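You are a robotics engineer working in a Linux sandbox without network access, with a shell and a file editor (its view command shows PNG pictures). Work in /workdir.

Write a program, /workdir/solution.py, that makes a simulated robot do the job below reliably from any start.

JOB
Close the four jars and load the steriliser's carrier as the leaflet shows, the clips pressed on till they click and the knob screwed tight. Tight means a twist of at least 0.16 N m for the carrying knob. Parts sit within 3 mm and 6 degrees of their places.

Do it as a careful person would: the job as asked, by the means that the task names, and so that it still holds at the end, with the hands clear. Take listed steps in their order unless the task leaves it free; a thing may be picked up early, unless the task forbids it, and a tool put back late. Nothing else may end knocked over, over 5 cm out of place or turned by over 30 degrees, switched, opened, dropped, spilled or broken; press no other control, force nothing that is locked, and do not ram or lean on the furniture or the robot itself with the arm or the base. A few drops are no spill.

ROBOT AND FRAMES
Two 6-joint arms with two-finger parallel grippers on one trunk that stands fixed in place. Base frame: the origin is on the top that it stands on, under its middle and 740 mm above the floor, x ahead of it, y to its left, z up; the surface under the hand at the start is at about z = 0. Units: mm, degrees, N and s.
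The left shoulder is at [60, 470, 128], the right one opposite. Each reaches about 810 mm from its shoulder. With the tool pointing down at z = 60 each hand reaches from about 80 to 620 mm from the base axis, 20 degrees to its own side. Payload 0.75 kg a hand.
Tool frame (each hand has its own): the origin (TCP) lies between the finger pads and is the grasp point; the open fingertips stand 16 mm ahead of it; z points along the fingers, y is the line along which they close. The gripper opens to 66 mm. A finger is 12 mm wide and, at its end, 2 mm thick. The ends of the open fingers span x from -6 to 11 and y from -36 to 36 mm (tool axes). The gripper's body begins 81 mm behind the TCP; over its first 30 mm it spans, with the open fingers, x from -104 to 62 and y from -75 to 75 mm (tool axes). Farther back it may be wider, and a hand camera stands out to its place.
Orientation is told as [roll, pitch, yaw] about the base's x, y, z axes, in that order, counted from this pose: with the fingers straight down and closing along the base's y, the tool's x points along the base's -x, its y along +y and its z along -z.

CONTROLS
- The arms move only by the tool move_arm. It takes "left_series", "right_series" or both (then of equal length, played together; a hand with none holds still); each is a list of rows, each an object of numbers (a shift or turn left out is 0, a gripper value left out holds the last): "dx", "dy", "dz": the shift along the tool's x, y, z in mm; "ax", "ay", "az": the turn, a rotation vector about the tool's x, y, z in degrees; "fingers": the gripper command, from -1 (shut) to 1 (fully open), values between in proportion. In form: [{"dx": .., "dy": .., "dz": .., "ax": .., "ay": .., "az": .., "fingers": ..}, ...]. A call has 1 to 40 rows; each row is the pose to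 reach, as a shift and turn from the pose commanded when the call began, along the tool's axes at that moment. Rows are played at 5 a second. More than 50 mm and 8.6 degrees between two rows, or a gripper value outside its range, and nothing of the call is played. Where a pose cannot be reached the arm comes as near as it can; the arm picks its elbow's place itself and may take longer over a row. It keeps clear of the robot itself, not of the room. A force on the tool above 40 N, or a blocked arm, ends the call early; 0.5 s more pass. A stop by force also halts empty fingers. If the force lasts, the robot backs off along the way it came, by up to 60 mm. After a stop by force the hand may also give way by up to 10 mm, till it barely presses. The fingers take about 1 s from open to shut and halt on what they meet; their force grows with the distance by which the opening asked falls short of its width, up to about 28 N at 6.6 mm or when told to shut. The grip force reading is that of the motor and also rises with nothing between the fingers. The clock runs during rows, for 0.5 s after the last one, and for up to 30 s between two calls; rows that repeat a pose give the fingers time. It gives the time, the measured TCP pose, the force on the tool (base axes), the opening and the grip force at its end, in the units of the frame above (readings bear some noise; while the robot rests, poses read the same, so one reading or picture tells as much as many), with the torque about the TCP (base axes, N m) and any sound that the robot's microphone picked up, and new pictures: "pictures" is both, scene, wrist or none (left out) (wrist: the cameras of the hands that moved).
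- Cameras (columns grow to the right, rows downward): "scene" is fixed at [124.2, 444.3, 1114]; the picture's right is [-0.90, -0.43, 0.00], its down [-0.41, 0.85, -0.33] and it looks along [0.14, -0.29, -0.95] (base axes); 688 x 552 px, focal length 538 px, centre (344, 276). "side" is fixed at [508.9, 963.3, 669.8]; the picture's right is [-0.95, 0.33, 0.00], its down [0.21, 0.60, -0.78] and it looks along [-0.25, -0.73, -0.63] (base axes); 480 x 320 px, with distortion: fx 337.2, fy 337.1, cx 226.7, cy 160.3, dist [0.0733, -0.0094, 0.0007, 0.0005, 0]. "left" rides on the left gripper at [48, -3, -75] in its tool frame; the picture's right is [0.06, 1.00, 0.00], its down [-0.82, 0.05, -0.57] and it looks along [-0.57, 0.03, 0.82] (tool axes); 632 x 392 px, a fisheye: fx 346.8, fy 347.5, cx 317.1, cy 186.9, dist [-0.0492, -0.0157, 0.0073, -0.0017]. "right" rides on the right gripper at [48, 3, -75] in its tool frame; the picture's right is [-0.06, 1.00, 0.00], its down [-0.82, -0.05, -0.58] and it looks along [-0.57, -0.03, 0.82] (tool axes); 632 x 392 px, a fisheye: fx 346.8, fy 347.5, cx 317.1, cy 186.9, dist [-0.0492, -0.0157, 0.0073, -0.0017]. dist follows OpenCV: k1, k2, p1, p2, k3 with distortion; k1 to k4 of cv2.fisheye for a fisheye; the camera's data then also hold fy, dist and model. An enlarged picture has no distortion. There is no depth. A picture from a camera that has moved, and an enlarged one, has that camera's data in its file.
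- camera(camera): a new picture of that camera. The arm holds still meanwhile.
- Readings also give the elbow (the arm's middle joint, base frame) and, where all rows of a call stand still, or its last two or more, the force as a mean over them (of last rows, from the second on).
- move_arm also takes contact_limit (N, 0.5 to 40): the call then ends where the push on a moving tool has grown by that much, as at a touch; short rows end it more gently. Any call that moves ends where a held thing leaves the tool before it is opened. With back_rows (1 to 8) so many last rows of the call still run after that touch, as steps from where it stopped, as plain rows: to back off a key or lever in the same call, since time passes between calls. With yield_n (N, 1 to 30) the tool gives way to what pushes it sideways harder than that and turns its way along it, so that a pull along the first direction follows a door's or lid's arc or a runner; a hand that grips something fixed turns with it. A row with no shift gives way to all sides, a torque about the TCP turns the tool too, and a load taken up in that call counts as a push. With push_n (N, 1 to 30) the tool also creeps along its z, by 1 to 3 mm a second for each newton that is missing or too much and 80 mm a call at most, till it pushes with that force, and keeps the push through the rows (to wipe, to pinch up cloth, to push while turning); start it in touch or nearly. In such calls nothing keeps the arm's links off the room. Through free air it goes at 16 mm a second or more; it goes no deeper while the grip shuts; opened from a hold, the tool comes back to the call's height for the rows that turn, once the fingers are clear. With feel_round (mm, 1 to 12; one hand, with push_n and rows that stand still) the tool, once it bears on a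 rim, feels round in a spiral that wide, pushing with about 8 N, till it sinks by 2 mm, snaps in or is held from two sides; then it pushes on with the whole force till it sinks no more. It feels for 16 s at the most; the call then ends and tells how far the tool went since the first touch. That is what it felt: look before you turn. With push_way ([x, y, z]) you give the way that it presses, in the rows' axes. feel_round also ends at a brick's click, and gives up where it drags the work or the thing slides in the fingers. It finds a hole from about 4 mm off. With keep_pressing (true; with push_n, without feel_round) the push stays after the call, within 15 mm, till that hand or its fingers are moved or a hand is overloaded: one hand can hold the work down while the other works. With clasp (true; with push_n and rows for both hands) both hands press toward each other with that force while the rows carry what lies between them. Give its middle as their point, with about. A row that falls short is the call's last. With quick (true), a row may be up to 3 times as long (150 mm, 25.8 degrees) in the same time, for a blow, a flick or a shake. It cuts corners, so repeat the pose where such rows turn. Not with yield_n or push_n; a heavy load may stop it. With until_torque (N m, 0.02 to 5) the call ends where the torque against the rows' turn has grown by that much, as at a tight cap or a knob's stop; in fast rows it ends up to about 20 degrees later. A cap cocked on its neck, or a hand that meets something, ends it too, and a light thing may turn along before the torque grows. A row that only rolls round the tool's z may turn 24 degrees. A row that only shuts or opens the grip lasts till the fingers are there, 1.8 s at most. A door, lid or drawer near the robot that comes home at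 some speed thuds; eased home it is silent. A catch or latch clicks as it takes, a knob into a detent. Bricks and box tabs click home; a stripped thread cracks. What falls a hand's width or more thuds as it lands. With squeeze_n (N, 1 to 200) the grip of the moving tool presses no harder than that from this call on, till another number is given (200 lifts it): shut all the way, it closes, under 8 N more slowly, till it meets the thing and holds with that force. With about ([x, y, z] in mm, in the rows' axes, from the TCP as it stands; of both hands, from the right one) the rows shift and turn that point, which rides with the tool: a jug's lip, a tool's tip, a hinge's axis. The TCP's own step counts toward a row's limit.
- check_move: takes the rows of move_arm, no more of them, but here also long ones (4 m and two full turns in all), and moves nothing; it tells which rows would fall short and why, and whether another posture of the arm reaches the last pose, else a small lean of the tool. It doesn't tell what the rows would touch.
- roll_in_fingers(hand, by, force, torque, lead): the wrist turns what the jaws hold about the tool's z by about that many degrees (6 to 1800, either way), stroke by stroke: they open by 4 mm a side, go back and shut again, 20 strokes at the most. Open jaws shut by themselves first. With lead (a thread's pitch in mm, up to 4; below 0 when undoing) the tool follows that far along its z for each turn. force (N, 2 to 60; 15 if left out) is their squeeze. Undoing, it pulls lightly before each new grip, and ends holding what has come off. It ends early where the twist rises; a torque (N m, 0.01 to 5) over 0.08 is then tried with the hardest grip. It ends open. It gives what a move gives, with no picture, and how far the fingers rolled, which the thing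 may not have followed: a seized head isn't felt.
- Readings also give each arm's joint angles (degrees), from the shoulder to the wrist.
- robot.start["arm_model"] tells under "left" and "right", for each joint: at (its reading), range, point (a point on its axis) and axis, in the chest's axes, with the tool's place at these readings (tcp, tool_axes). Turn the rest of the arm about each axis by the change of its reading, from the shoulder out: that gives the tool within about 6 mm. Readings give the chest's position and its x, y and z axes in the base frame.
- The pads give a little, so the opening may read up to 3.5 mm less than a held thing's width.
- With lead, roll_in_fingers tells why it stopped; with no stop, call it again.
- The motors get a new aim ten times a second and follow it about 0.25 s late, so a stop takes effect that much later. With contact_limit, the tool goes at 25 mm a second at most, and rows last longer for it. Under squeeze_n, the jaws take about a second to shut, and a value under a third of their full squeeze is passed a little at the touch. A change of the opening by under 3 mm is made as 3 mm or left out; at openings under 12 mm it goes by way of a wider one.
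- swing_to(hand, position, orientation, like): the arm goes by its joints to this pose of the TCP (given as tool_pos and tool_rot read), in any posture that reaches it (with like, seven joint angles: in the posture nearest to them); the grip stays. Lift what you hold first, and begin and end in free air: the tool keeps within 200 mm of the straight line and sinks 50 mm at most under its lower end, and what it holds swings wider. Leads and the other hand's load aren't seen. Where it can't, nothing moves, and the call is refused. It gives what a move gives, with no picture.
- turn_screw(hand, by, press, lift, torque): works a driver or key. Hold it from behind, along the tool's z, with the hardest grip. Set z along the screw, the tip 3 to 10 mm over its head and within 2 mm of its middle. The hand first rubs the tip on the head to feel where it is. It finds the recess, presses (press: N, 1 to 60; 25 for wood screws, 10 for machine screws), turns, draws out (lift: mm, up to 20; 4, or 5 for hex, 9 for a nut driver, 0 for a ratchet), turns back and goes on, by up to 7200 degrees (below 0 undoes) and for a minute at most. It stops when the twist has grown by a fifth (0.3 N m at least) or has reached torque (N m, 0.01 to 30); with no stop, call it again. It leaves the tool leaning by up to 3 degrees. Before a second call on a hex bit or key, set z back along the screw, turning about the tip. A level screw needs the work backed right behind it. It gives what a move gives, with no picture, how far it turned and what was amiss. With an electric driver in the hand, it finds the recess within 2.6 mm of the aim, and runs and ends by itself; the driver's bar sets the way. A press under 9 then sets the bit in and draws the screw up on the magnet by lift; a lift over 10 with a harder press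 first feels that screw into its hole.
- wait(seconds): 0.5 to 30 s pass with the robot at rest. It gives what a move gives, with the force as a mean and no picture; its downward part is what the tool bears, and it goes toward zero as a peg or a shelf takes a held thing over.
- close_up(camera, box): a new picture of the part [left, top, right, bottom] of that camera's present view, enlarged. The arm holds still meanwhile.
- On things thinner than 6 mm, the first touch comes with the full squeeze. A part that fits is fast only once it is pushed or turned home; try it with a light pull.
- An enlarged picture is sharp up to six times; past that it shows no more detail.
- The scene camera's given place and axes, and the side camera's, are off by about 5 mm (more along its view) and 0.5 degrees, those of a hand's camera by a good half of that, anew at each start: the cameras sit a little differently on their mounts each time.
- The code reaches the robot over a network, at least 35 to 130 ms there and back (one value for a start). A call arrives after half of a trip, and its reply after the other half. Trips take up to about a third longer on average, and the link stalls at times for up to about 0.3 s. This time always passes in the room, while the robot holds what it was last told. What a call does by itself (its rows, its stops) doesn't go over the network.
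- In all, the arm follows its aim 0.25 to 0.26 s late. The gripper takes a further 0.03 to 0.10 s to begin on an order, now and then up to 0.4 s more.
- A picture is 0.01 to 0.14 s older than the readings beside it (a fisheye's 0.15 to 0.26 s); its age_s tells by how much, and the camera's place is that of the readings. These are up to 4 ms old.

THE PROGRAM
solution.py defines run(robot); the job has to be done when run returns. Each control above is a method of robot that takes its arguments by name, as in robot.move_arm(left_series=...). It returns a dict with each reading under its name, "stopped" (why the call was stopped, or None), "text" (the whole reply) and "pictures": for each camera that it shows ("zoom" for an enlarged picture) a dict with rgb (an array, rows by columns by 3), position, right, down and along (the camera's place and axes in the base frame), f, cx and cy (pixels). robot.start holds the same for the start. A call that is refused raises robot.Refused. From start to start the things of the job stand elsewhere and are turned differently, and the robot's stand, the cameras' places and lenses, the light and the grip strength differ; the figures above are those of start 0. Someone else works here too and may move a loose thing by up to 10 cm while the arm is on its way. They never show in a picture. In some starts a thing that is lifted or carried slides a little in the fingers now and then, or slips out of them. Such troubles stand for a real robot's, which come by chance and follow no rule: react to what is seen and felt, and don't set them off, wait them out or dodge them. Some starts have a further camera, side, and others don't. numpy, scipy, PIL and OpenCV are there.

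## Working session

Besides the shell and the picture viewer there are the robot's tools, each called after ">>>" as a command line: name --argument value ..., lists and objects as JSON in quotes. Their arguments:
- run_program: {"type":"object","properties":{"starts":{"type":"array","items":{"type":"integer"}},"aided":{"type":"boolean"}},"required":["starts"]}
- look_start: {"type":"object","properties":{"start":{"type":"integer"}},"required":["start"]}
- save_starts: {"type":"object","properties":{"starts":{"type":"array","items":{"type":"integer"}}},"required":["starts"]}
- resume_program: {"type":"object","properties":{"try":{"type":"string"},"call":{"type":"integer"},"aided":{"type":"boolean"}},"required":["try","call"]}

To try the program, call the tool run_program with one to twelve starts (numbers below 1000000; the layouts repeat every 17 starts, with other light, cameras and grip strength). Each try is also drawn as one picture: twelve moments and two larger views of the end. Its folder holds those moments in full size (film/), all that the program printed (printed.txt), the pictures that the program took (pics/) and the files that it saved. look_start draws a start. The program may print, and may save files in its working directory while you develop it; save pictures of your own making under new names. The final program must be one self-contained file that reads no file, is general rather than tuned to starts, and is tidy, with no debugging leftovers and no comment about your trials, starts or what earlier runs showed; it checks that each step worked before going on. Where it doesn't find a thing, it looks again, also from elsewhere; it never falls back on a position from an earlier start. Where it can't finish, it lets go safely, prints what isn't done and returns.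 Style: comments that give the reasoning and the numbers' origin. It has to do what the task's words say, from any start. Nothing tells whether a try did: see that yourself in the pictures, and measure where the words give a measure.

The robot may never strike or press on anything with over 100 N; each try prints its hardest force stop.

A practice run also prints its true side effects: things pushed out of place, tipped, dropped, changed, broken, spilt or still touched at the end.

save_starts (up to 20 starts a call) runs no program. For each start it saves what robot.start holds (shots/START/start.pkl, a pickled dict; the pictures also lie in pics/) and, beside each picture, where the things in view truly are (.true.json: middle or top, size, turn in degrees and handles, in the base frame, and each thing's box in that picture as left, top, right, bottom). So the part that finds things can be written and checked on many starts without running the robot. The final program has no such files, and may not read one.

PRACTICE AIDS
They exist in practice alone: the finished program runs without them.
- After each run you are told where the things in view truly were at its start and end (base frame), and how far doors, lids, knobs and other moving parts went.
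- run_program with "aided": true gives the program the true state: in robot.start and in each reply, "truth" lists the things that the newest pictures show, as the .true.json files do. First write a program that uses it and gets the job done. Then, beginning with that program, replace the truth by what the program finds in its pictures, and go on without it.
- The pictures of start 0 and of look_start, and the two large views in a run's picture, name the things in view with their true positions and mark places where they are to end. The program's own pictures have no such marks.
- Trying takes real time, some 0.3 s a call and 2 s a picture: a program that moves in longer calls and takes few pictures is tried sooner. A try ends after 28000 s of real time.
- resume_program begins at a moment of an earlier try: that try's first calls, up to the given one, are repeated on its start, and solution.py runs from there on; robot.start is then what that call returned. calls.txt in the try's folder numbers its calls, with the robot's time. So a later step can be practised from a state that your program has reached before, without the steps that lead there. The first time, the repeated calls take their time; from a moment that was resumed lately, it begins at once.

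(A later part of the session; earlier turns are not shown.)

```bash
cd /workdir; cat src/d_room.py src/e_edges.py
```

```text
# ---------------------------------------------------------------------------------------------
# Keeping clear of things
# ---------------------------------------------------------------------------------------------

def block(x, y, top, radius=0.0, half=(0.0, 0.0), yaw=0.0):
    """An obstacle that stands on the table: a rectangle widened by a radius, up to a height."""
    return np.array([x, y, yaw, *half, radius, top], float)


# The trunk's pole and foot and the arms' feet, measured in the scene pictures.
ROBOT_BLOCKS = [block(0, 0, 1200, 25), block(0, 0, 60, 55)] + [
    part for y in (470, -470) for part in (block(60, y, 25, 105), block(60, y, 165, 65))]


def finger_outline(opening, levels):
    """For each level (tool z) the finger's span in x and its inner and outer y.

    Measured in close-ups that one hand took of the other: the fingers are wedges whose inner
    faces part by 4 degrees toward the hand.
    """
    half = opening / 2
    return (np.interp(levels, [-58, -40, 16], [-26, -18.7, -1.7]),
            np.interp(levels, [-58, -20, 16], [29, 16, 8.2]),
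            half + np.interp(levels, [-80, 16], [7, 0]),
            half + np.interp(levels, [-60, -20, 16], [28, 15.2, 1.85]))


def hand_balls(opening):
    """Balls (x, y, z, radius) in the tool frame that cover the hand, margin included.

    The margin grows from the fingertips, which the hand camera guides, to the hand's body.
    """
    levels = np.array([16, 9, 0, -10, -22, -34, -46, -58, -70])
    balls = [grid(np.linspace(left, right, 3 if z > -5 else 5), [-outer, -inner, inner, outer], z,
                  np.interp(z, [-58, 16], [3.5, 0.8]))
             for z, left, right, inner, outer in zip(levels, *finger_outline(opening, levels))]
    balls += [grid([-18, 0, 18], np.linspace(-66, 66, 9), [-92], [15]),        # the fingers' rail
              grid([34, 50], [0], [-85], [17]),                                # the camera
              grid([-101, -88, -72], [-11, 11], [-110, -132], [18]),           # the box opposite it
              grid([0], [0], [-135, -165, -200], [48])]                        # motor and wrist
    return np.vstack(balls)


def carried(pose, balls):
    """Balls taken along by a pose, or by each pose of a stack."""
    centres = apply(pose, balls[:, :3])
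    return np.concatenate([centres, np.broadcast_to(balls[:, 3:], centres.shape[:-1] + (1,))], -1)


def beside(x, y, obstacle):
    """How far these places are from a block, seen from above; below 0 inside it."""
    middle_x, middle_y, yaw, half_x, half_y, rounding, _ = obstacle
    cos, sin = np.cos(np.radians(yaw)), np.sin(np.radians(yaw))
    u = np.abs(cos * (x - middle_x) + sin * (y - middle_y)) - half_x
    v = np.abs(cos * (y - middle_y) - sin * (x - middle_x)) - half_y
    return np.hypot(np.maximum(u, 0), np.maximum(v, 0)) + np.minimum(np.maximum(u, v), 0) - rounding


def clearance(balls, blocks, enough=40.0):
    """The least gap between each set of balls and the blocks or the table, up to enough."""
    x, y, z, radius = np.moveaxis(balls, -1, 0)
    gaps = np.minimum(z - radius, enough)
    for obstacle in blocks:
        middle_x, middle_y, _, half_x, half_y, rounding, top = obstacle
        span = np.hypot(half_x, half_y) + rounding + enough + radius.max(initial=0)
        if x.size and x.min() - span < middle_x < x.max() + span and y.min() - span < middle_y < y.max() + span:
            near = (z - radius < top + enough) & (np.abs(x - middle_x) < span) & (np.abs(y - middle_y) < span)
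            aside, above = beside(x[near], y[near], obstacle), z[near] - top
            outside = np.hypot(np.maximum(aside, 0), np.maximum(above, 0))
            gaps[near] = np.minimum(gaps[near], outside + np.minimum(np.maximum(aside, above), 0) - radius[near])
    return gaps.min(-1)


def arm_clearance(arm, joints, balls, blocks, enough=40.0):
    """The clearance of the forearm, and of balls that ride with the tool, at each posture."""
    _, fore, tool = arm.links(joints)
    forearm = grid(np.linspace(0, 270, 10), [0], [0], [38])
    return clearance(np.concatenate([carried(tool, balls), carried(fore, forearm)], -2), blocks, enough)


def travel(joints):
    """The length of a joint move, in steps of 2 degrees of the arm or 6 of the wrist."""
    return np.max(np.abs(joints) / [2, 2, 2, 6, 6, 6], -1)


def between(*postures):
    return np.vstack([np.linspace(a, b, int(travel(b - a)) + 2)[1:] for a, b in zip(postures, postures[1:])])


def lowest(tool, balls):
    return np.min(apply(tool, balls[:, :3])[..., 2] - balls[:, 3], -1)


def ways_out(arm, joints, balls):
    """The posture itself, and others that are lifted to various heights, drawn in and swung aside."""
    height, reach, aside = grid([110, 175, 225, 280], [600, 380], [0, -8, 8]).T
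    tool = arm.tool(joints)
    rise = np.maximum(height - lowest(tool, balls), 0)
    wrist = tool[:3, 3] - HAND_LENGTH * tool[:3, 2] - SHOULDERS[arm.side][:3, 3]
    room = np.minimum(reach, np.sqrt(np.maximum(595 ** 2 - (wrist[2] + rise) ** 2, 1)))     # 595: the elbow's limit
    pull = wrist[:2, None] * (np.minimum(1, room / length(wrist[:2])) - 1)
    lifted = arm.solve(shift(*pull, rise) @ tool)
    lifted[np.abs(lifted - joints)[:, [3, 5]].max(1) > 60, 3:] = joints[3:]     # rather than flip the wrist
    lifted[:, 0] += aside
    # A stretched arm cannot rise without drawing in, unless it lets the hand tip up with it.
    tipped = joints - grid([0], [7, 14, 24], [0, -8], [0], [0], [0])
    return np.vstack([joints, np.clip([*lifted, *tipped], JOINT_LOW, JOINT_HIGH)])


def route(arm, goal, balls, blocks):
    """A path to the goal posture: straight if that is free, else up, across and down."""
    ends = np.array([arm.joints, goal])
    tips, floors, gaps = arm.tool(ends)[:, :3, 3], lowest(arm.tool(ends), balls), arm_clearance(arm, ends, balls, blocks)

    def risk(path):
        # On the way the arm trails its path by a centimetre or two, so it needs 28 mm, and it stays
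        # above a jar's height in case one has been moved. Near the ends it only has to gain room.
        tools = arm.tool(path)
        far = length(tools[..., None, :3, 3] - tips)
        need = np.minimum(28, np.min(gaps + 0.15 * far, -1) - 1)
        short = (need - arm_clearance(arm, path, balls, blocks)) / np.maximum(need, 2)
        low = np.minimum(95, np.min(floors + 0.6 * far, -1) - 25) - lowest(tools, balls)
        return np.where(short.max(-1) < 0.7, 60 * short.max(-1).clip(0) + low.max(-1).clip(0), np.inf)

    if risk(between(*ends)) == 0:
        return between(*ends)
    outs, ins = (ways_out(arm, end, balls) for end in ends)
    out_costs, in_costs = (travel(ways - end) + risk(np.linspace(end, ways, 16, axis=1))
                           for end, ways in zip(ends, (outs, ins)))
    bounds = out_costs[:, None] + travel(outs[:, None] - ins) + in_costs
    best, least = None, np.inf
    for i, j in zip(*np.unravel_index(np.argsort(bounds, None), bounds.shape)):
        if bounds[i, j] >= least:
            break
        cost = bounds[i, j] + risk(between(outs[i], ins[j]))
        if cost < least:
            best, least = between(ends[0], outs[i], ins[j], goal), cost
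    if best is None:
        raise Trouble(f"no free way for the {arm.side} arm")
    return best


# ---------------------------------------------------------------------------------------------
# Finding a shape's pose by its edges
# ---------------------------------------------------------------------------------------------
# A shape is a table of samples along its edges. A row holds the point, the edge's direction, the
# normals of the two faces that meet there, and how much the sample counts when none, one or both
# of these faces look at the camera.
POINT, ALONG, FACE_A, FACE_B, COUNTS = (slice(i, i + 3) for i in range(0, 15, 3))
SHARP, SOFT, OUTLINE, HOLLOW, GLASS, UNSEEN = (
    (0, 1, 1), (0, 1, 0.4), (0, 1, 0), (0, 0, 0.5), (0.4, 1, 0.7), (0, 0, 0))


def edge(start, end, face_a, face_b, counts, step=2.5):
    start, end = np.array(start, float), np.array(end, float)
    parts = max(1, round(length(end - start) / step))
    return np.array([[*(start + (end - start) * (i + 0.5) / parts), *unit(end - start), *face_a, *face_b, *counts]
                     for i in range(parts)])


def moved(pose, edges):
    """The samples carried by a pose, or a copy of them for each pose of a stack."""
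    vectors = edges[:, :12].reshape(-1, 3) @ np.swapaxes(pose[..., :3, :3], -1, -2)
    vectors[..., ::4, :] += pose[..., None, :3, 3]
    vectors = vectors.reshape(-1, 12)
    return np.hstack([vectors, np.tile(edges[:, COUNTS], (len(vectors) // len(edges), 1))])


def lathe(*profile, step=2.5):
    """A round body; its profile of (radius, height, counts) runs up the outside and down the inside."""
    corners = np.array([[radius, 0, height] for radius, height, _ in profile], float)
    faces = unit(np.cross([0, 1, 0], np.diff(corners, axis=0)))
    edges = []
    for corner, (_, _, counts), below, above in zip(corners[1:], profile[1:], faces, faces[1:]):
        if any(counts):
            angles = np.linspace(0, 360, max(16, round(2 * np.pi * corner[0] / step)), endpoint=False)
            edges.append(moved(turn("z", angles), np.array([[*corner, 0, 1, 0, *below, *above, *counts]])))
    # A smooth side has an edge only where it turns away from the camera.
    for start, end, face, (_, _, counts) in zip(corners, corners[1:], faces, profile[1:]):
        if face[0] > 0.7 and length(end - start) > 3 and any(counts):
            halves = apply(turn("z", [-5, 5]), [face])[:, 0]
            edges.append(moved(turn("z", np.arange(0, 360, 10)), edge(start, end, *halves, OUTLINE, step)))
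    return np.vstack(edges)


def prism(corners, low, high, counts=SHARP, step=2.5):
    """A polygon, given anticlockwise, drawn out from one height to another."""
    corners = np.array(corners, float)
    ahead = np.roll(corners, -1, 0)
    faces = unit(np.cross(np.pad(ahead - corners, [(0, 0), (0, 1)]), [0, 0, 1]))
    edges = []
    for a, b, face, before in zip(corners, ahead, faces, np.roll(faces, 1, 0)):
        edges += [edge([*a, z], [*b, z], face, [0, 0, up], counts, step) for z, up in ((low, -1), (high, 1))]
        bend = np.cross(before, face)[2]
        edges.append(edge([*a, low], [*a, high], before, face,
                          counts if bend > 0.5 else OUTLINE if bend > 0 else HOLLOW if bend < -0.5 else UNSEEN, step))
    return np.vstack(edges)


def cuboid(left, right, front, back, low, high, counts=SHARP, step=2.5):
    return prism([(left, front), (right, front), (right, back), (left, back)], low, high, counts, step)


def unobstructed(points, eye, pillars):
    """Which points the eye sees past these upright cylinders (x, y, radius, top)."""
    free = np.ones(len(points), bool)
    sight = eye - points
    for x, y, radius, top in pillars:
        offset = [x, y] - points[:, :2]
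        below_top = np.clip((top - points[:, 2]) / np.maximum(sight[:, 2], 1e-6), 0, 1)
        nearest = np.clip(np.sum(offset * sight[:, :2], 1) / (length(sight[:, :2]) ** 2 + 1e-6), 0, below_top)
        free &= (below_top == 0) | (length(offset - nearest[:, None] * sight[:, :2]) > radius)
    return free


class Shape:
    """The edges of a thing. With a tone, a measure of its colour, only rises of that tone count."""

    def __init__(self, *edges, tone=None):
        self.edges = np.vstack(edges)
        self.tone = tone

    def outline(self, view, pose, pillars=()):
        """The samples that face the camera, how much each counts, and which of them nothing hides."""
        sight = apply(inverse(pose), [view.eye]) - self.edges[:, POINT]
        facing = sum(np.sum(sight * self.edges[:, face], 1) > 0 for face in (FACE_A, FACE_B))
        counts = np.choose(facing, self.edges[:, COUNTS].T)
        edges, counts = self.edges[counts > 0], counts[counts > 0]
        points = apply(pose, edges[:, POINT])
        return edges, counts, view.shows(view.pixels(points)) & unobstructed(points, view.eye, pillars)

    def image(self, view):
        return view.layer(self.tone, lambda: cv2.GaussianBlur(
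            view.colours if self.tone is None else self.tone(view.colours).astype(np.float32), (0, 0), 0.6))


def project(view, poses, edges):
    """Each sample's pixel, and the direction in the picture that leads out across its edge."""
    pixels, ahead, outward = (view.pixels(apply(poses, edges[:, POINT] + 0.1 * way))
                              for way in (0, edges[:, ALONG], edges[:, FACE_A] + edges[:, FACE_B]))
    across = unit(ahead - pixels)[..., ::-1] * [1, -1]
    return pixels, across * np.copysign(1, np.sum(across * (outward - pixels), -1))[..., None]


def nearest_edges(image, pixels, across, width):
    """How far across each sample the likeliest edge lies (pixels), and how steep it is."""
    steps = np.arange(-round(5 * width) - 3, round(5 * width) + 4) / 2
    aside = np.array([-1.5, 0, 1.5])[:, None, None, None] * (across[:, None, ::-1] * [1, -1])
    places = (pixels[:, None] + steps[:, None] * across[:, None] + aside).astype(np.float32)
    strips = [cv2.remap(image, strip, None, cv2.INTER_CUBIC, borderMode=cv2.BORDER_REPLICATE) for strip in places]
    profile = sum(strips) / 3
    slope, lengthwise = profile[:, :-2] - profile[:, 2:], (strips[2] - strips[0])[:, 1:-1] / 3
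    slope, lengthwise = ((length(slope), length(lengthwise)) if image.ndim == 3
                         else (np.maximum(slope, 0), np.abs(lengthwise)))
    slope = np.sqrt(np.maximum(slope ** 2 - (2 * lengthwise) ** 2, 0))     # drops edges over 27 degrees askew
    before, here, after = slope[:, :-2], slope[:, 1:-1], slope[:, 2:]
    peaks = np.sqrt(here) * ((here > before) & (here >= after)) * np.exp(-0.5 * (steps[2:-2] / width) ** 2)
    best = np.arange(len(pixels)), peaks.argmax(1)
    between_steps = 0.25 * (before - after)[best] / np.minimum((before + after - 2 * here)[best], -1e-6)
    return steps[2:-2][best[1]] + np.clip(between_steps, -0.25, 0.25), here[best] * (peaks[best] > 0)


class Fit:
    """The pose, close to a first guess, at which a shape's edges lie on those in the views.

    doubt holds the guess's six standard deviations, or, in columns, the ways in which it may be
    wrong. score is the share of the samples in sight that lie on an edge; seen is the share of all
    samples that are in sight; weight is the inverse covariance that the pictures alone give;
    change is how far the edges lie from those of the guess, in pixels.
    """

    FAINT, CLEAR = 1.2, 6.0     # steepness (grey levels per pixel) of picture noise and of a sure edge
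    SCATTER = 0.1               # pixels; what is left of the errors when all samples are averaged

    def __init__(self, shape, views, guess, doubt, start=None, widths=(3, 2, 1.4, 1, 1), pillars=()):
        modes = np.diag(doubt) if np.ndim(doubt) == 1 else doubt
        self.pose = guess if start is None else start
        amounts = np.linalg.lstsq(modes, gap(self.pose, guess), rcond=None)[0]
        for width in widths:
            slopes, misses, steep, counts, total = map(np.concatenate, zip(
                *(self.compare(shape, view, width, pillars) for view in views)))
            sure = np.clip((steep - self.FAINT) / (self.CLEAR - self.FAINT), 0, 1) ** 0.5
            step = np.zeros(len(amounts))
            for _ in range(4):
                left = misses - slopes @ modes @ step
                weights = counts * sure / (1 + (2 * left / width) ** 2) / (total.mean() * (width * self.SCATTER) ** 2)
                self.weight = slopes.T * weights @ slopes
                step = np.linalg.solve(modes.T @ self.weight @ modes + np.eye(len(step)),
                                       modes.T @ (slopes.T @ (weights * misses)) - amounts)
            amounts += step
            self.pose = nudge(guess, modes @ amounts)
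        self.score = np.sum(counts * sure * np.exp(-0.5 * (left / widths[-1]) ** 2)) / max(counts.sum(), 1e-6)
        self.seen = counts.sum() / total.sum()
        self.change = np.sqrt(np.sum(weights * (slopes @ modes @ amounts) ** 2) / max(weights.sum(), 1e-9))

    def compare(self, shape, view, width, pillars):
        edges, counts, free = shape.outline(view, self.pose, pillars)
        pixels, across = project(view, self.pose, edges)
        nudged = view.pixels(apply(nudge(self.pose, 0.01 * np.eye(6)), edges[:, POINT]))
        slopes = np.sum((nudged - pixels) * across, -1).T / 0.01
        misses, steep = nearest_edges(shape.image(view), np.clip(pixels, -9, 9999), across, width)
        return slopes, misses, steep, counts * free, [counts.sum()]


def edge_field(image, hidden, blur):
    """At each pixel, the edges nearby as a vector; colour edges have no sign, so their angle is doubled."""
    image = cv2.GaussianBlur(image, (0, 0), max(0.5, blur / 3))
    right, down = (cv2.Sobel(image, cv2.CV_32F, *order, scale=max(1, blur / 2) / 8) for order in ((1, 0), (0, 1)))
    if image.ndim == 3:
        dot = functools.partial(np.einsum, "ijk,ijk->ij")
        field = np.dstack([dot(right, right) - dot(down, down), 2 * dot(right, down)])
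        field /= length(field)[..., None] + (0.6 * Fit.CLEAR) ** 2
    else:
        field = -np.dstack([right, down])
        field /= length(field)[..., None] + Fit.CLEAR
    return cv2.GaussianBlur(field * ~hidden[..., None], (0, 0), blur)


def scan(shape, view, guesses, shifts, step, keep, pillars):
    """Try each guess at each shift, which lie step mm apart, and give the best few poses."""
    blur = max(1.0, round(1.1 * step * view.scale(guesses[0])) / 2)
    image = shape.image(view)
    field = view.layer((shape.tone, blur), lambda: edge_field(image, view.hidden, blur))
    scores = []
    for guess in guesses:
        edges, counts, _ = shape.outline(view, guess)
        few = np.random.default_rng(0).permutation(len(edges))[:220]
        points = apply(guess, edges[few, POINT])
        counts = counts[few] * unobstructed(points, view.eye, pillars) / counts[few].sum()
        right, down = project(view, guess, edges[few])[1].T
        expected = [right * right - down * down, 2 * right * down] if image.ndim == 3 else [right, down]
        places = view.pixels(points + shifts[:, None]).astype(np.float32)
        found = cv2.remap(field, places, None, cv2.INTER_LINEAR)
        scores.append(found.reshape(len(shifts), -1) @ (np.transpose(expected) * counts[:, None]).ravel())
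    poses = (shift(*shifts.T) @ np.array(guesses)[:, None]).reshape(-1, 4, 4)
    order = np.argsort(-np.ravel(scores))[:400]
    marks = apply(poses[order], shape.edges[::len(shape.edges) // 12, POINT])
    best = []
    for i in range(len(order)):
        if len(best) < keep and all(length(marks[i] - marks[j]).max() > 2.1 * step for j in best):
            best.append(i)
    return poses[order[best]]


def locate(shape, view, guesses, doubt, spread, step, plane=np.eye(3), keep=3, pillars=(), centred=False):
    """The best fit within spread mm of the guesses, along the first two columns of plane.

    The doubt is counted from the first guess if centred, else from each pose that the scan finds.
    """
    span = np.arange(-round(spread / step), round(spread / step) + 1) * step
    scale = view.scale(guesses[0])
    last = max(1.0, 0.3 * scale)    # the shapes are true to about 0.3 mm
    widths = [*np.geomspace(max(0.8 * step * scale, 2 * last), last, 5), last]
    fits = [Fit(shape, [view], guesses[0] if centred else start, doubt, start, widths, pillars)
            for start in scan(shape, view, guesses, grid(span, span, [0]) @ plane.T, step, keep, pillars)]
    return max(fits, key=lambda fit: fit.score)


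def about(point, pose, doubt):
    """The ways in which a pose may be wrong, if it turns about this point and not its origin."""
    return gap(shift(*point) @ to_pose(0.01 * np.diag(doubt)) @ shift(*-np.asarray(point)) @ pose, pose).T / 0.01
```

```bash
cd /workdir; cat src/f_shapes.py src/g_find.py
```

```text
# ---------------------------------------------------------------------------------------------
# The things, as measured in close-ups from many sides
# ---------------------------------------------------------------------------------------------

def darkness(colours):
    return -np.minimum(colours.mean(-1), 110)


def finger_shape(opening):
    """The three edges of each finger that the hand camera sees against the background."""
    (left, *_, tip_left), (_, right, _, tip_right), (inner, *_, tip_inner), (_, outer, _, tip_outer) = (
        finger_outline(opening, [-40, -20, 0, 16]))
    lines = [([tip_right - 1, tip_inner, 16], [tip_left + 1, tip_inner, 16], [0, -1, 1]),
             ([tip_left, tip_inner, 16], [left, inner, -40], [-1, -1, 0]),
             ([tip_right, tip_outer, 16], [right, outer, -20], [1, 1, 0])]
    return Shape(*(edge(*(np.multiply(v, [1, side, 1]) for v in (start, end, out, out)), (1, 1, 1), step=1.5)
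                   for start, end, out in lines for side in (1, -1)), tone=darkness)


# The carrier's frame has the thermometer's tube on its y axis. Its tray stands on feet, 6 mm high.
RING_RADIUS, RING_TOP, TUBE_Y, TUBE_TOP = 66.05, 26.0, 88.05, 62.1
FLOOR, SEAT_LEVEL, WASHER_TOP, STUD_TOP = 9.0, 12.0, 135.0, 147.0
CARRIER_SHAPE = Shape(
    lathe((0, 6, UNSEEN), (107, 6, (0, 0.3, 0)), (107, 22, SHARP), (102.9, 22, SHARP), (102.9, FLOOR, UNSEEN), step=6),
    moved(turn("z", [45, 135, 225, 315]) @ shift(RING_RADIUS),
          lathe((29.8, FLOOR, UNSEEN), (29.8, RING_TOP, SHARP), (27.9, RING_TOP, SHARP), (27.9, FLOOR, HOLLOW),
                (0, FLOOR, UNSEEN), step=4)),
    moved(shift(0, TUBE_Y), lathe((11.2, RING_TOP, UNSEEN), (11.2, TUBE_TOP, SHARP), (9.65, TUBE_TOP, SHARP),
                                  (9.65, FLOOR, UNSEEN), step=2)),
    lathe((3.95, 46, UNSEEN), (3.95, 121, OUTLINE), (3.95, 122, UNSEEN), step=5),
    lathe((0, 132, UNSEEN), (9, 132, OUTLINE), (9, 134.4, SOFT), (3.9, WASHER_TOP, UNSEEN), (3.9, 146, OUTLINE),
          (3, STUD_TOP, SOFT), (0, STUD_TOP, UNSEEN), step=1.5))


def orangeness(colours):
    """High on a seal, and about nothing on wood, steel and glass."""
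    return colours @ np.float32([1.0, -1.6, 0.6])


def greenness(colours):
    """Clear glass hardly differs in brightness from what lies behind it, but it tints it green."""
    tint = cv2.GaussianBlur(colours @ np.float32([-0.3, 1, -0.7]) / (colours[..., 1] + 10), (0, 0), 0.8)
    return np.clip(1200 * (tint - np.median(tint[::4, ::4])), -70, 150)


def brightness(colours):
    return colours[..., 0]


def warmth(colours):
    return colours @ np.float32([1.5, 0.0, -1.5])


# Round things have their origin in the middle of their underside.
JAR_SHAPE = Shape(lathe(
    (0, 0, UNSEEN), (24, 0, (0, 0.6, 0)), (25.7, 2.5, (0, 0.6, 0)), (25.7, 68, (0, 0.1, 0)), (28.6, 72, OUTLINE),
    (28.6, 77, OUTLINE), (0, 77, UNSEEN)), tone=greenness)
# From close above, the thin wall hardly shows and the fruit's edges mislead; the flange is plain.
FLANGE_SHAPE = Shape(lathe((0, 72, UNSEEN), (28.6, 72, OUTLINE), (28.6, 77, OUTLINE), (0, 77, UNSEEN), step=1.5),
                     tone=greenness)
LID_SHAPE = Shape(lathe(
    (0, 0, UNSEEN), (15.5, 0, (0.4, 0.4, 0.4)), (18.2, 6.9, (0.3, 0.3, 0.3)), (28.5, 6.9, (0.2, 1, 0.2)),
    (28.5, 15.4, (0, 1, 0.2)), (27, 17, (0, 1, 0.3)), (0, 17, UNSEEN)))
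KNOB_SHAPE = Shape(lathe(
    (0, 0, UNSEEN), (11, 0, (0, 0.6, 0)), (11, 19.3, UNSEEN), (18, 19.3, (0, 0.5, 0)), (18, 29, OUTLINE),
    (17.4, 31.5, OUTLINE), (15.6, 33, OUTLINE), (0, 33, UNSEEN), step=1.5), tone=darkness)
# The scale and the cap; the steel foot shows only when it is out of the stand and the tube.
THERMOMETER_SHAPE = Shape(
    lathe((0, 55.8, UNSEEN), (7.25, 55.8, OUTLINE), (7.25, 160, OUTLINE), (7.25, 161, UNSEEN)),
    lathe((0, 170.8, UNSEEN), (8.5, 170.8, OUTLINE), (8.5, 183.3, OUTLINE), (7.9, 184, OUTLINE), (0, 184, UNSEEN),
          step=1.5))
BARE_THERMOMETER_SHAPE = Shape(THERMOMETER_SHAPE.edges,
                               lathe((0, 0, UNSEEN), (7, 0, OUTLINE), (7, 52, OUTLINE), (7, 53, UNSEEN)))


def seal_shape():
    """The ring, with its tab along x."""
    ring = lathe((23.1, 0.4, UNSEEN), (28.6, 0.4, OUTLINE), (28.6, 2.8, OUTLINE), (23.1, 2.8, OUTLINE),
                 (23.1, 0.4, OUTLINE), (28.6, 0.4, UNSEEN))
    tab = cuboid(26, 39.3, -5, 5, 1, 2.4, OUTLINE, step=0.8)
    return Shape(ring[(ring[:, 0] < 25) | (np.abs(ring[:, 1]) > 6)], tab[tab[:, 0] > 29.5], tone=orangeness)


def clip_shape():
    """The bar along x with its origin under the middle, the legs below and the block on top."""
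    leg = [(29.8, 0), (29.8, -17), (32.8, -23.4), (34, -23.4), (32.4, 1.6)]
    band = prism(leg + [(-x, z) for x, z in leg[::-1]], -7, 7, SOFT, step=2)
    top = cuboid(-13.1, 13.1, -6.8, 6.8, 1.6, 10.4, SOFT, step=1.5)
    return Shape(moved(turn("x", 90), band), top[top[:, 2] > 2])


def stand_shape():
    body = cuboid(-28, 28, -28, 28, 5, 45, SOFT)
    return Shape(cuboid(-39.8, 39.8, -39.8, 39.8, 1, 5, OUTLINE), body[body[:, 2] > 5.1],
                 lathe((12, 45, UNSEEN), (8, 45, SOFT), (8, 30, UNSEEN)))


RACK_SHAPE = Shape(cuboid(-40, 40, -166, 166, 0, 5, OUTLINE, step=5), tone=warmth)
# An A3 sheet that leans back by 30 degrees; its origin is the middle of its lower edge.
LEAFLET_SHAPE = Shape(moved(turn("y", 30), cuboid(0, 1, -210, 210, 0, 301, OUTLINE, step=8)), tone=brightness)


# ---------------------------------------------------------------------------------------------
# Finding things anywhere on the table
# ---------------------------------------------------------------------------------------------
# Colour proposes places, and the fit of the edges decides. Colours are first balanced so that the
# table has this one, which takes out each camera's cast and brightness.
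TABLE_COLOUR = np.array([122.0, 138.0, 144.0])
PLAN_STEP = 2.0
PLAN_X, PLAN_Y = np.arange(-60, 860, PLAN_STEP), np.arange(-780, 780, PLAN_STEP)


def close_to(values, wanted, width):
    return np.exp(-0.5 * ((values - wanted) / width) ** 2)


def has_hue(wanted, width):
    def cue(colours):
        hue, saturation, _ = cv2.split(cv2.cvtColor(colours, cv2.COLOR_RGB2HSV))
        return close_to(wrap(hue - wanted), 0, width) * np.clip((saturation - 0.12) / 0.3, 0, 1)
    return cue


def has_tint(red, blue, width):
    """For pale things: red and blue are given as parts of green."""
    def cue(colours):
        r, g, b = cv2.split(colours + 4)
        return close_to(r / g, red, width) * close_to(b / g, blue, width)
    return cue


def is_bright(colours):
    return np.clip((brightness(colours) - 148) / 25, 0, 1)


def is_dark(colours):
    return np.clip((100 - colours.mean(-1)) / 35, 0, 1)


def is_rough(colours):
    """Bare steel mirrors the table's colour, and shows only by its glints and shadows."""
    smooth = cv2.medianBlur(colours.clip(0, 255).astype(np.uint8), 21)
    return np.clip(length(colours - smooth) / 30 - 0.3, 0, 1)


class Rest:
    """A way to lie: the pose over the middle of the thing's patch of colour, that patch's height,
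    and the turns about the upright that look different."""

    def __init__(self, pose, height, turns=np.arange(0, 360, 8)):
        self.pose, self.height, self.turns = pose, height, turns


class Kind:
    """What the things of one sort look like, and how they may lie.

    cue rates colours, and patch is the ring (inner and outer radius) that it fills. The rests in
    fallen are only those of a thing that has slipped from the fingers. A thing counts as seen when
    its cue and its edges reach the two numbers in enough.
    """

    def __init__(self, name, count, shape, cue, patch, enough, rests, fallen=(), spread=12, step=2):
        self.name, self.count, self.shape, self.cue, self.patch = name, count, shape, cue, patch
        self.enough, self.rests, self.fallen, self.spread, self.step = enough, rests, fallen, spread, step
        self.points = np.vstack([[0, 0, 0], shape.edges[:, POINT]])


def upright(height, turns=(0,)):
    return Rest(np.eye(4), height, turns)


def overturned(angle, middle, height):
    """The pose of a thing that is tipped over, with this point of its axis at this height."""
    return shift(0, 0, height) @ turn("y", angle) @ shift(0, 0, -middle)


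# The flange is wider than the body, so a jar on its side lifts its mouth by 2 degrees.
JAR_ON_SIDE = Rest(overturned(87.8, 40, 27.2), 45)
LID_ON_EDGE = Rest(overturned(90, 11, 28.5), 12)
KNOB_ON_SIDE = Rest(overturned(90, 22, 18), 28)
CLIP_ON_SIDE = Rest(shift(0, 0, 7) @ turn("x", 90) @ shift(0, 0, 6), 7)
CLIP_ON_LEGS = Rest(shift(0, 0, 23.4), 7, np.arange(0, 180, 8))
WOOD = has_hue(33, 12)

LEAFLET = Kind("leaflet", 1, LEAFLET_SHAPE, is_bright, (0, 210), (0.1, 0.4),
               [Rest(shift(-70), 60, np.arange(-15, 16, 3))], spread=112, step=8)
CARRIER = Kind("carrier", 1, CARRIER_SHAPE, has_tint(1.02, 0.98, 0.05), (0, 105), (0.3, 0.5),
               [upright(16, np.arange(0, 90, 3))])
STAND = Kind("stand", 1, stand_shape(), WOOD, (0, 40), (0.6, 0.6), [upright(25, np.arange(0, 90, 6))])
RACK = Kind("rack", 1, RACK_SHAPE, WOOD, (0, 170), (0.06, 0.5), [upright(6, np.arange(0, 180, 4))], spread=96, step=8)
SEAL = Kind("seal", 4, seal_shape(), has_hue(16, 9), (22, 29), (0.35, 0.6), [Rest(shift(0, 0, 16), 20)],
            [Rest(np.eye(4), 3)])
JARS = [Kind(name + " jar", 1, JAR_SHAPE, has_hue(hue, width), (0, 25), (0.25, 0.35), [upright(45), JAR_ON_SIDE],
             [Rest(overturned(180, 81, 0), 45, [0])])
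        for name, hue, width in (("cherry", 358, 14), ("bean", 100, 22), ("mirabelle", 47, 10), ("damson", 275, 25))]
LID = Kind("lid", 4, LID_SHAPE, has_tint(0.92, 0.95, 0.04), (0, 28), (0.25, 0.6), [upright(12)],
           [Rest(overturned(180, 17, 0), 12, [0]), LID_ON_EDGE])
KNOB = Kind("knob", 1, KNOB_SHAPE, is_dark, (0, 18), (0.6, 0.55), [upright(28)],
            [Rest(overturned(180, 33, 0), 28, [0]), KNOB_ON_SIDE])
THERMOMETER = Kind("thermometer", 1, THERMOMETER_SHAPE, has_hue(4, 12), (0, 9), (0.4, 0.5),
                   [Rest(shift(0, 0, 6), 185, [0])], [Rest(overturned(89.5, 177, 8.5), 10, np.arange(0, 360, 2))])
CLIP = Kind("clip", 4, clip_shape(), is_rough, (0, 34), (0.19, 0.57), [CLIP_ON_SIDE, CLIP_ON_LEGS],
            [Rest(shift(0, 0, 10.4) @ turn("x", 180), 7, np.arange(0, 180, 8))])
# Big and plain things come first, since what they cover is left out when looking for the rest.
KINDS = [CARRIER, LEAFLET, STAND, SEAL, RACK, *JARS, LID, KNOB, THERMOMETER, CLIP]


class Thing:
    def __init__(self, kind, pose):
        self.kind, self.pose = kind, pose

    @property
    def points(self):
        return apply(self.pose, self.kind.points)

    @property
    def middle(self):
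        return (self.points.min(0) + self.points.max(0)) / 2

    def near(self, other, distance):
        return length(self.middle - other.middle) < distance

    def shape_from(self, eye):
        if self.kind is THERMOMETER and (self.pose[2, 3] > 40 or lean(self.pose) > 45):
            return BARE_THERMOMETER_SHAPE
        end_on = abs(unit(eye - self.middle) @ self.pose[:3, 2]) > 0.75
        return FLANGE_SHAPE if self.kind in JARS and end_on else self.kind.shape

    def blocks(self):
        yaw, top = bearing(self.pose[:3, 0]), self.points[:, 2].max()
        if self.kind is CARRIER:
            (x, y, _), tube = apply(self.pose, [[0, 0, 0], [0, TUBE_Y, 0]])
            return [block(x, y, RING_TOP, 107), block(x, y, WASHER_TOP, 9), block(x, y, STUD_TOP, 4),
                    block(*tube[:2], TUBE_TOP, 11.2)]
        if self.kind is LEAFLET:    # steps that cover its slope and its back leg
            return [block(*apply(self.pose, [[150 + front / 2, 0, 0]])[0, :2], (front + 15) * 1.73, 0,
                          (150 - front / 2, 212), yaw) for front in range(0, 150, 15)]
        if self.kind in (*JARS, LID, KNOB, THERMOMETER) and lean(self.pose) < 10:
            return [block(*self.middle[:2], top, np.ptp(self.points[:, 0]) / 2)]
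        centre, size, angle = cv2.minAreaRect(self.points[:, :2].astype(np.float32))
        return [block(*centre, 16 if self.kind is RACK else top, 0, np.divide(size, 2), angle)]


def plan_view(view, height):
    """The balanced colours on a level plane, seen from above, and where the picture shows them."""
    def make():
        pixels = view.pixels(grid(PLAN_X, PLAN_Y, [height])).reshape(len(PLAN_X), len(PLAN_Y), 2)
        soft = view.layer("soft", lambda: cv2.GaussianBlur(view.colours, (0, 0), 1.0))
        colours, shown = cv2.remap(soft, pixels.astype(np.float32), None, cv2.INTER_LINEAR), view.shows(pixels)
        middle = shown & (np.abs(PLAN_X - 330) < 280)[:, None] & (np.abs(PLAN_Y) < 580)
        bluer = colours[middle] if middle.any() else TABLE_COLOUR[None]
        bluer = bluer[bluer[:, 2] - bluer[:, 0] >= np.median(bluer[:, 2] - bluer[:, 0])]
        return (colours * TABLE_COLOUR / np.median(bluer, 0)).astype(np.float32), shown, pixels
    return view.layer(("plan", height), make)


def off_table(view):
    """For each place of the plan, how far it lies beyond the table's edge; below 0 on the table."""
    def make():
        colours, shown, _ = plan_view(view, 0)
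        bare = shown & (has_tint(0.887, 1.042, 0.05)(colours) > 0.3) & (colours[..., 1] > 80)
        wide = cv2.morphologyEx(bare.astype(np.uint8), cv2.MORPH_OPEN, np.ones((13, 13)))
        outline = np.zeros_like(wide)
        if wide.any():
            cv2.fillConvexPoly(outline, cv2.convexHull(cv2.findNonZero(wide)), 1)
        beyond = PLAN_STEP * (ndimage.distance_transform_edt(1 - outline) - ndimage.distance_transform_edt(outline))
        robot = np.min([beside(PLAN_X[:, None], PLAN_Y, part) for part in ROBOT_BLOCKS], 0)
        return np.where(robot > 5, beyond, np.inf)
    return view.layer("table", make)


def patches(kind, view, cover, height):
    """The places where the kind's colour makes its patch at this height, and how clearly it does."""
    inner, outer = kind.patch
    colours, _, pixels = plan_view(view, height)
    span = np.arange(-(outer + 20) // PLAN_STEP, (outer + 20) // PLAN_STEP + 1) * PLAN_STEP
    radius = np.hypot(span[:, None], span)
    patch = (radius >= inner) & (radius <= outer)
    round_it = (radius < inner - 6) | (np.abs(radius - outer - 12) < 6)
    # A tall thing may lean out over the edge, while the floor's pattern would pass for low ones.
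    free = cover.shows(pixels) & (off_table(view) < min(20, 3 * height - 30))
    cue = kind.cue(colours).astype(np.float32) * free
    rating = (cv2.filter2D(cue, -1, patch / patch.sum()) - cv2.filter2D(cue, -1, round_it / round_it.sum())) * free
    peaks = np.argwhere((rating == ndimage.maximum_filter(rating, outer)) & (rating > kind.enough[0]))
    return [(PLAN_X[i], PLAN_Y[j], rating[i, j]) for i, j in peaks[np.argsort(-rating[tuple(peaks.T)])][:3 * kind.count]]


def search(kind, rests, view, others):
    """The things of this kind that the view may show beside the others, the surest first.

    Each comes with the margin by which its edges fit better than they have to.
    """
    cover = view.at(view.pose)
    for other in others:
        if {kind, other.kind} not in ({SEAL, RACK}, {THERMOMETER, STAND}):
            cover.hide(other.points, 4 * view.scale(other.pose))
    found = []
    for height in {rest.height for rest in rests}:
        for x, y, clearness in patches(kind, view, cover, height):
            fits = {rest: locate(kind.shape, cover, shift(x, y) @ turn("z", rest.turns) @ rest.pose,
                                 [3 * kind.step, 3 * kind.step, 6, 0.4, 0.4, 10], kind.spread, kind.step)
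                    for rest in rests if rest.height == height}
            rest = max(fits, key=lambda rest: fits[rest].score + 0.08 * (rest is rests[0]))
            # Its height is better known from how it rests than from its size in the picture.
            fit, sight = fits[rest], fits[rest].pose[:3, 3] - view.eye
            thing = Thing(kind, shift(*(sight * (rest.pose[2, 3] - fit.pose[2, 3]) / sight[2])) @ fit.pose)
            thing.cue, thing.score, thing.seen = clearness, fit.score, fit.seen  # DEV
            found.append((thing, fit.score - kind.enough[1] - (fit.seen < 0.45), fit.score + 0.3 * clearness))
    view.layers = {"table": off_table(view)}      # the others are large, and few are needed twice
    found.sort(key=lambda entry: (entry[1] < 0, -entry[2]))
    return [(thing, margin) for i, (thing, margin, _) in enumerate(found)
            if not any(thing.near(better, 25) for better, _, _ in found[:i])]


def ways_to_lie(thing, levels, tips):
    """The poses at this thing's place: in each of its rests, on each level, and leaning by the tips."""
    kind = thing.kind
    rested = np.vstack([turn("z", rest.turns) @ rest.pose for rest in (*kind.rests, *kind.fallen)])
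    poses = np.vstack([rested, *(turn("z", around) @ turn("y", tip) @ turn("z", -around) @ rested
                                 for tip in tips for around in range(0, 360, 45))])
    points = apply(poses, kind.points[::5])
    low, high = points.min(1), points.max(1)
    aside = thing.middle[:2] - (low + high)[:, :2] / 2
    return np.vstack([shift(*aside.T, level - low[:, 2]) @ poses for level in levels])
```

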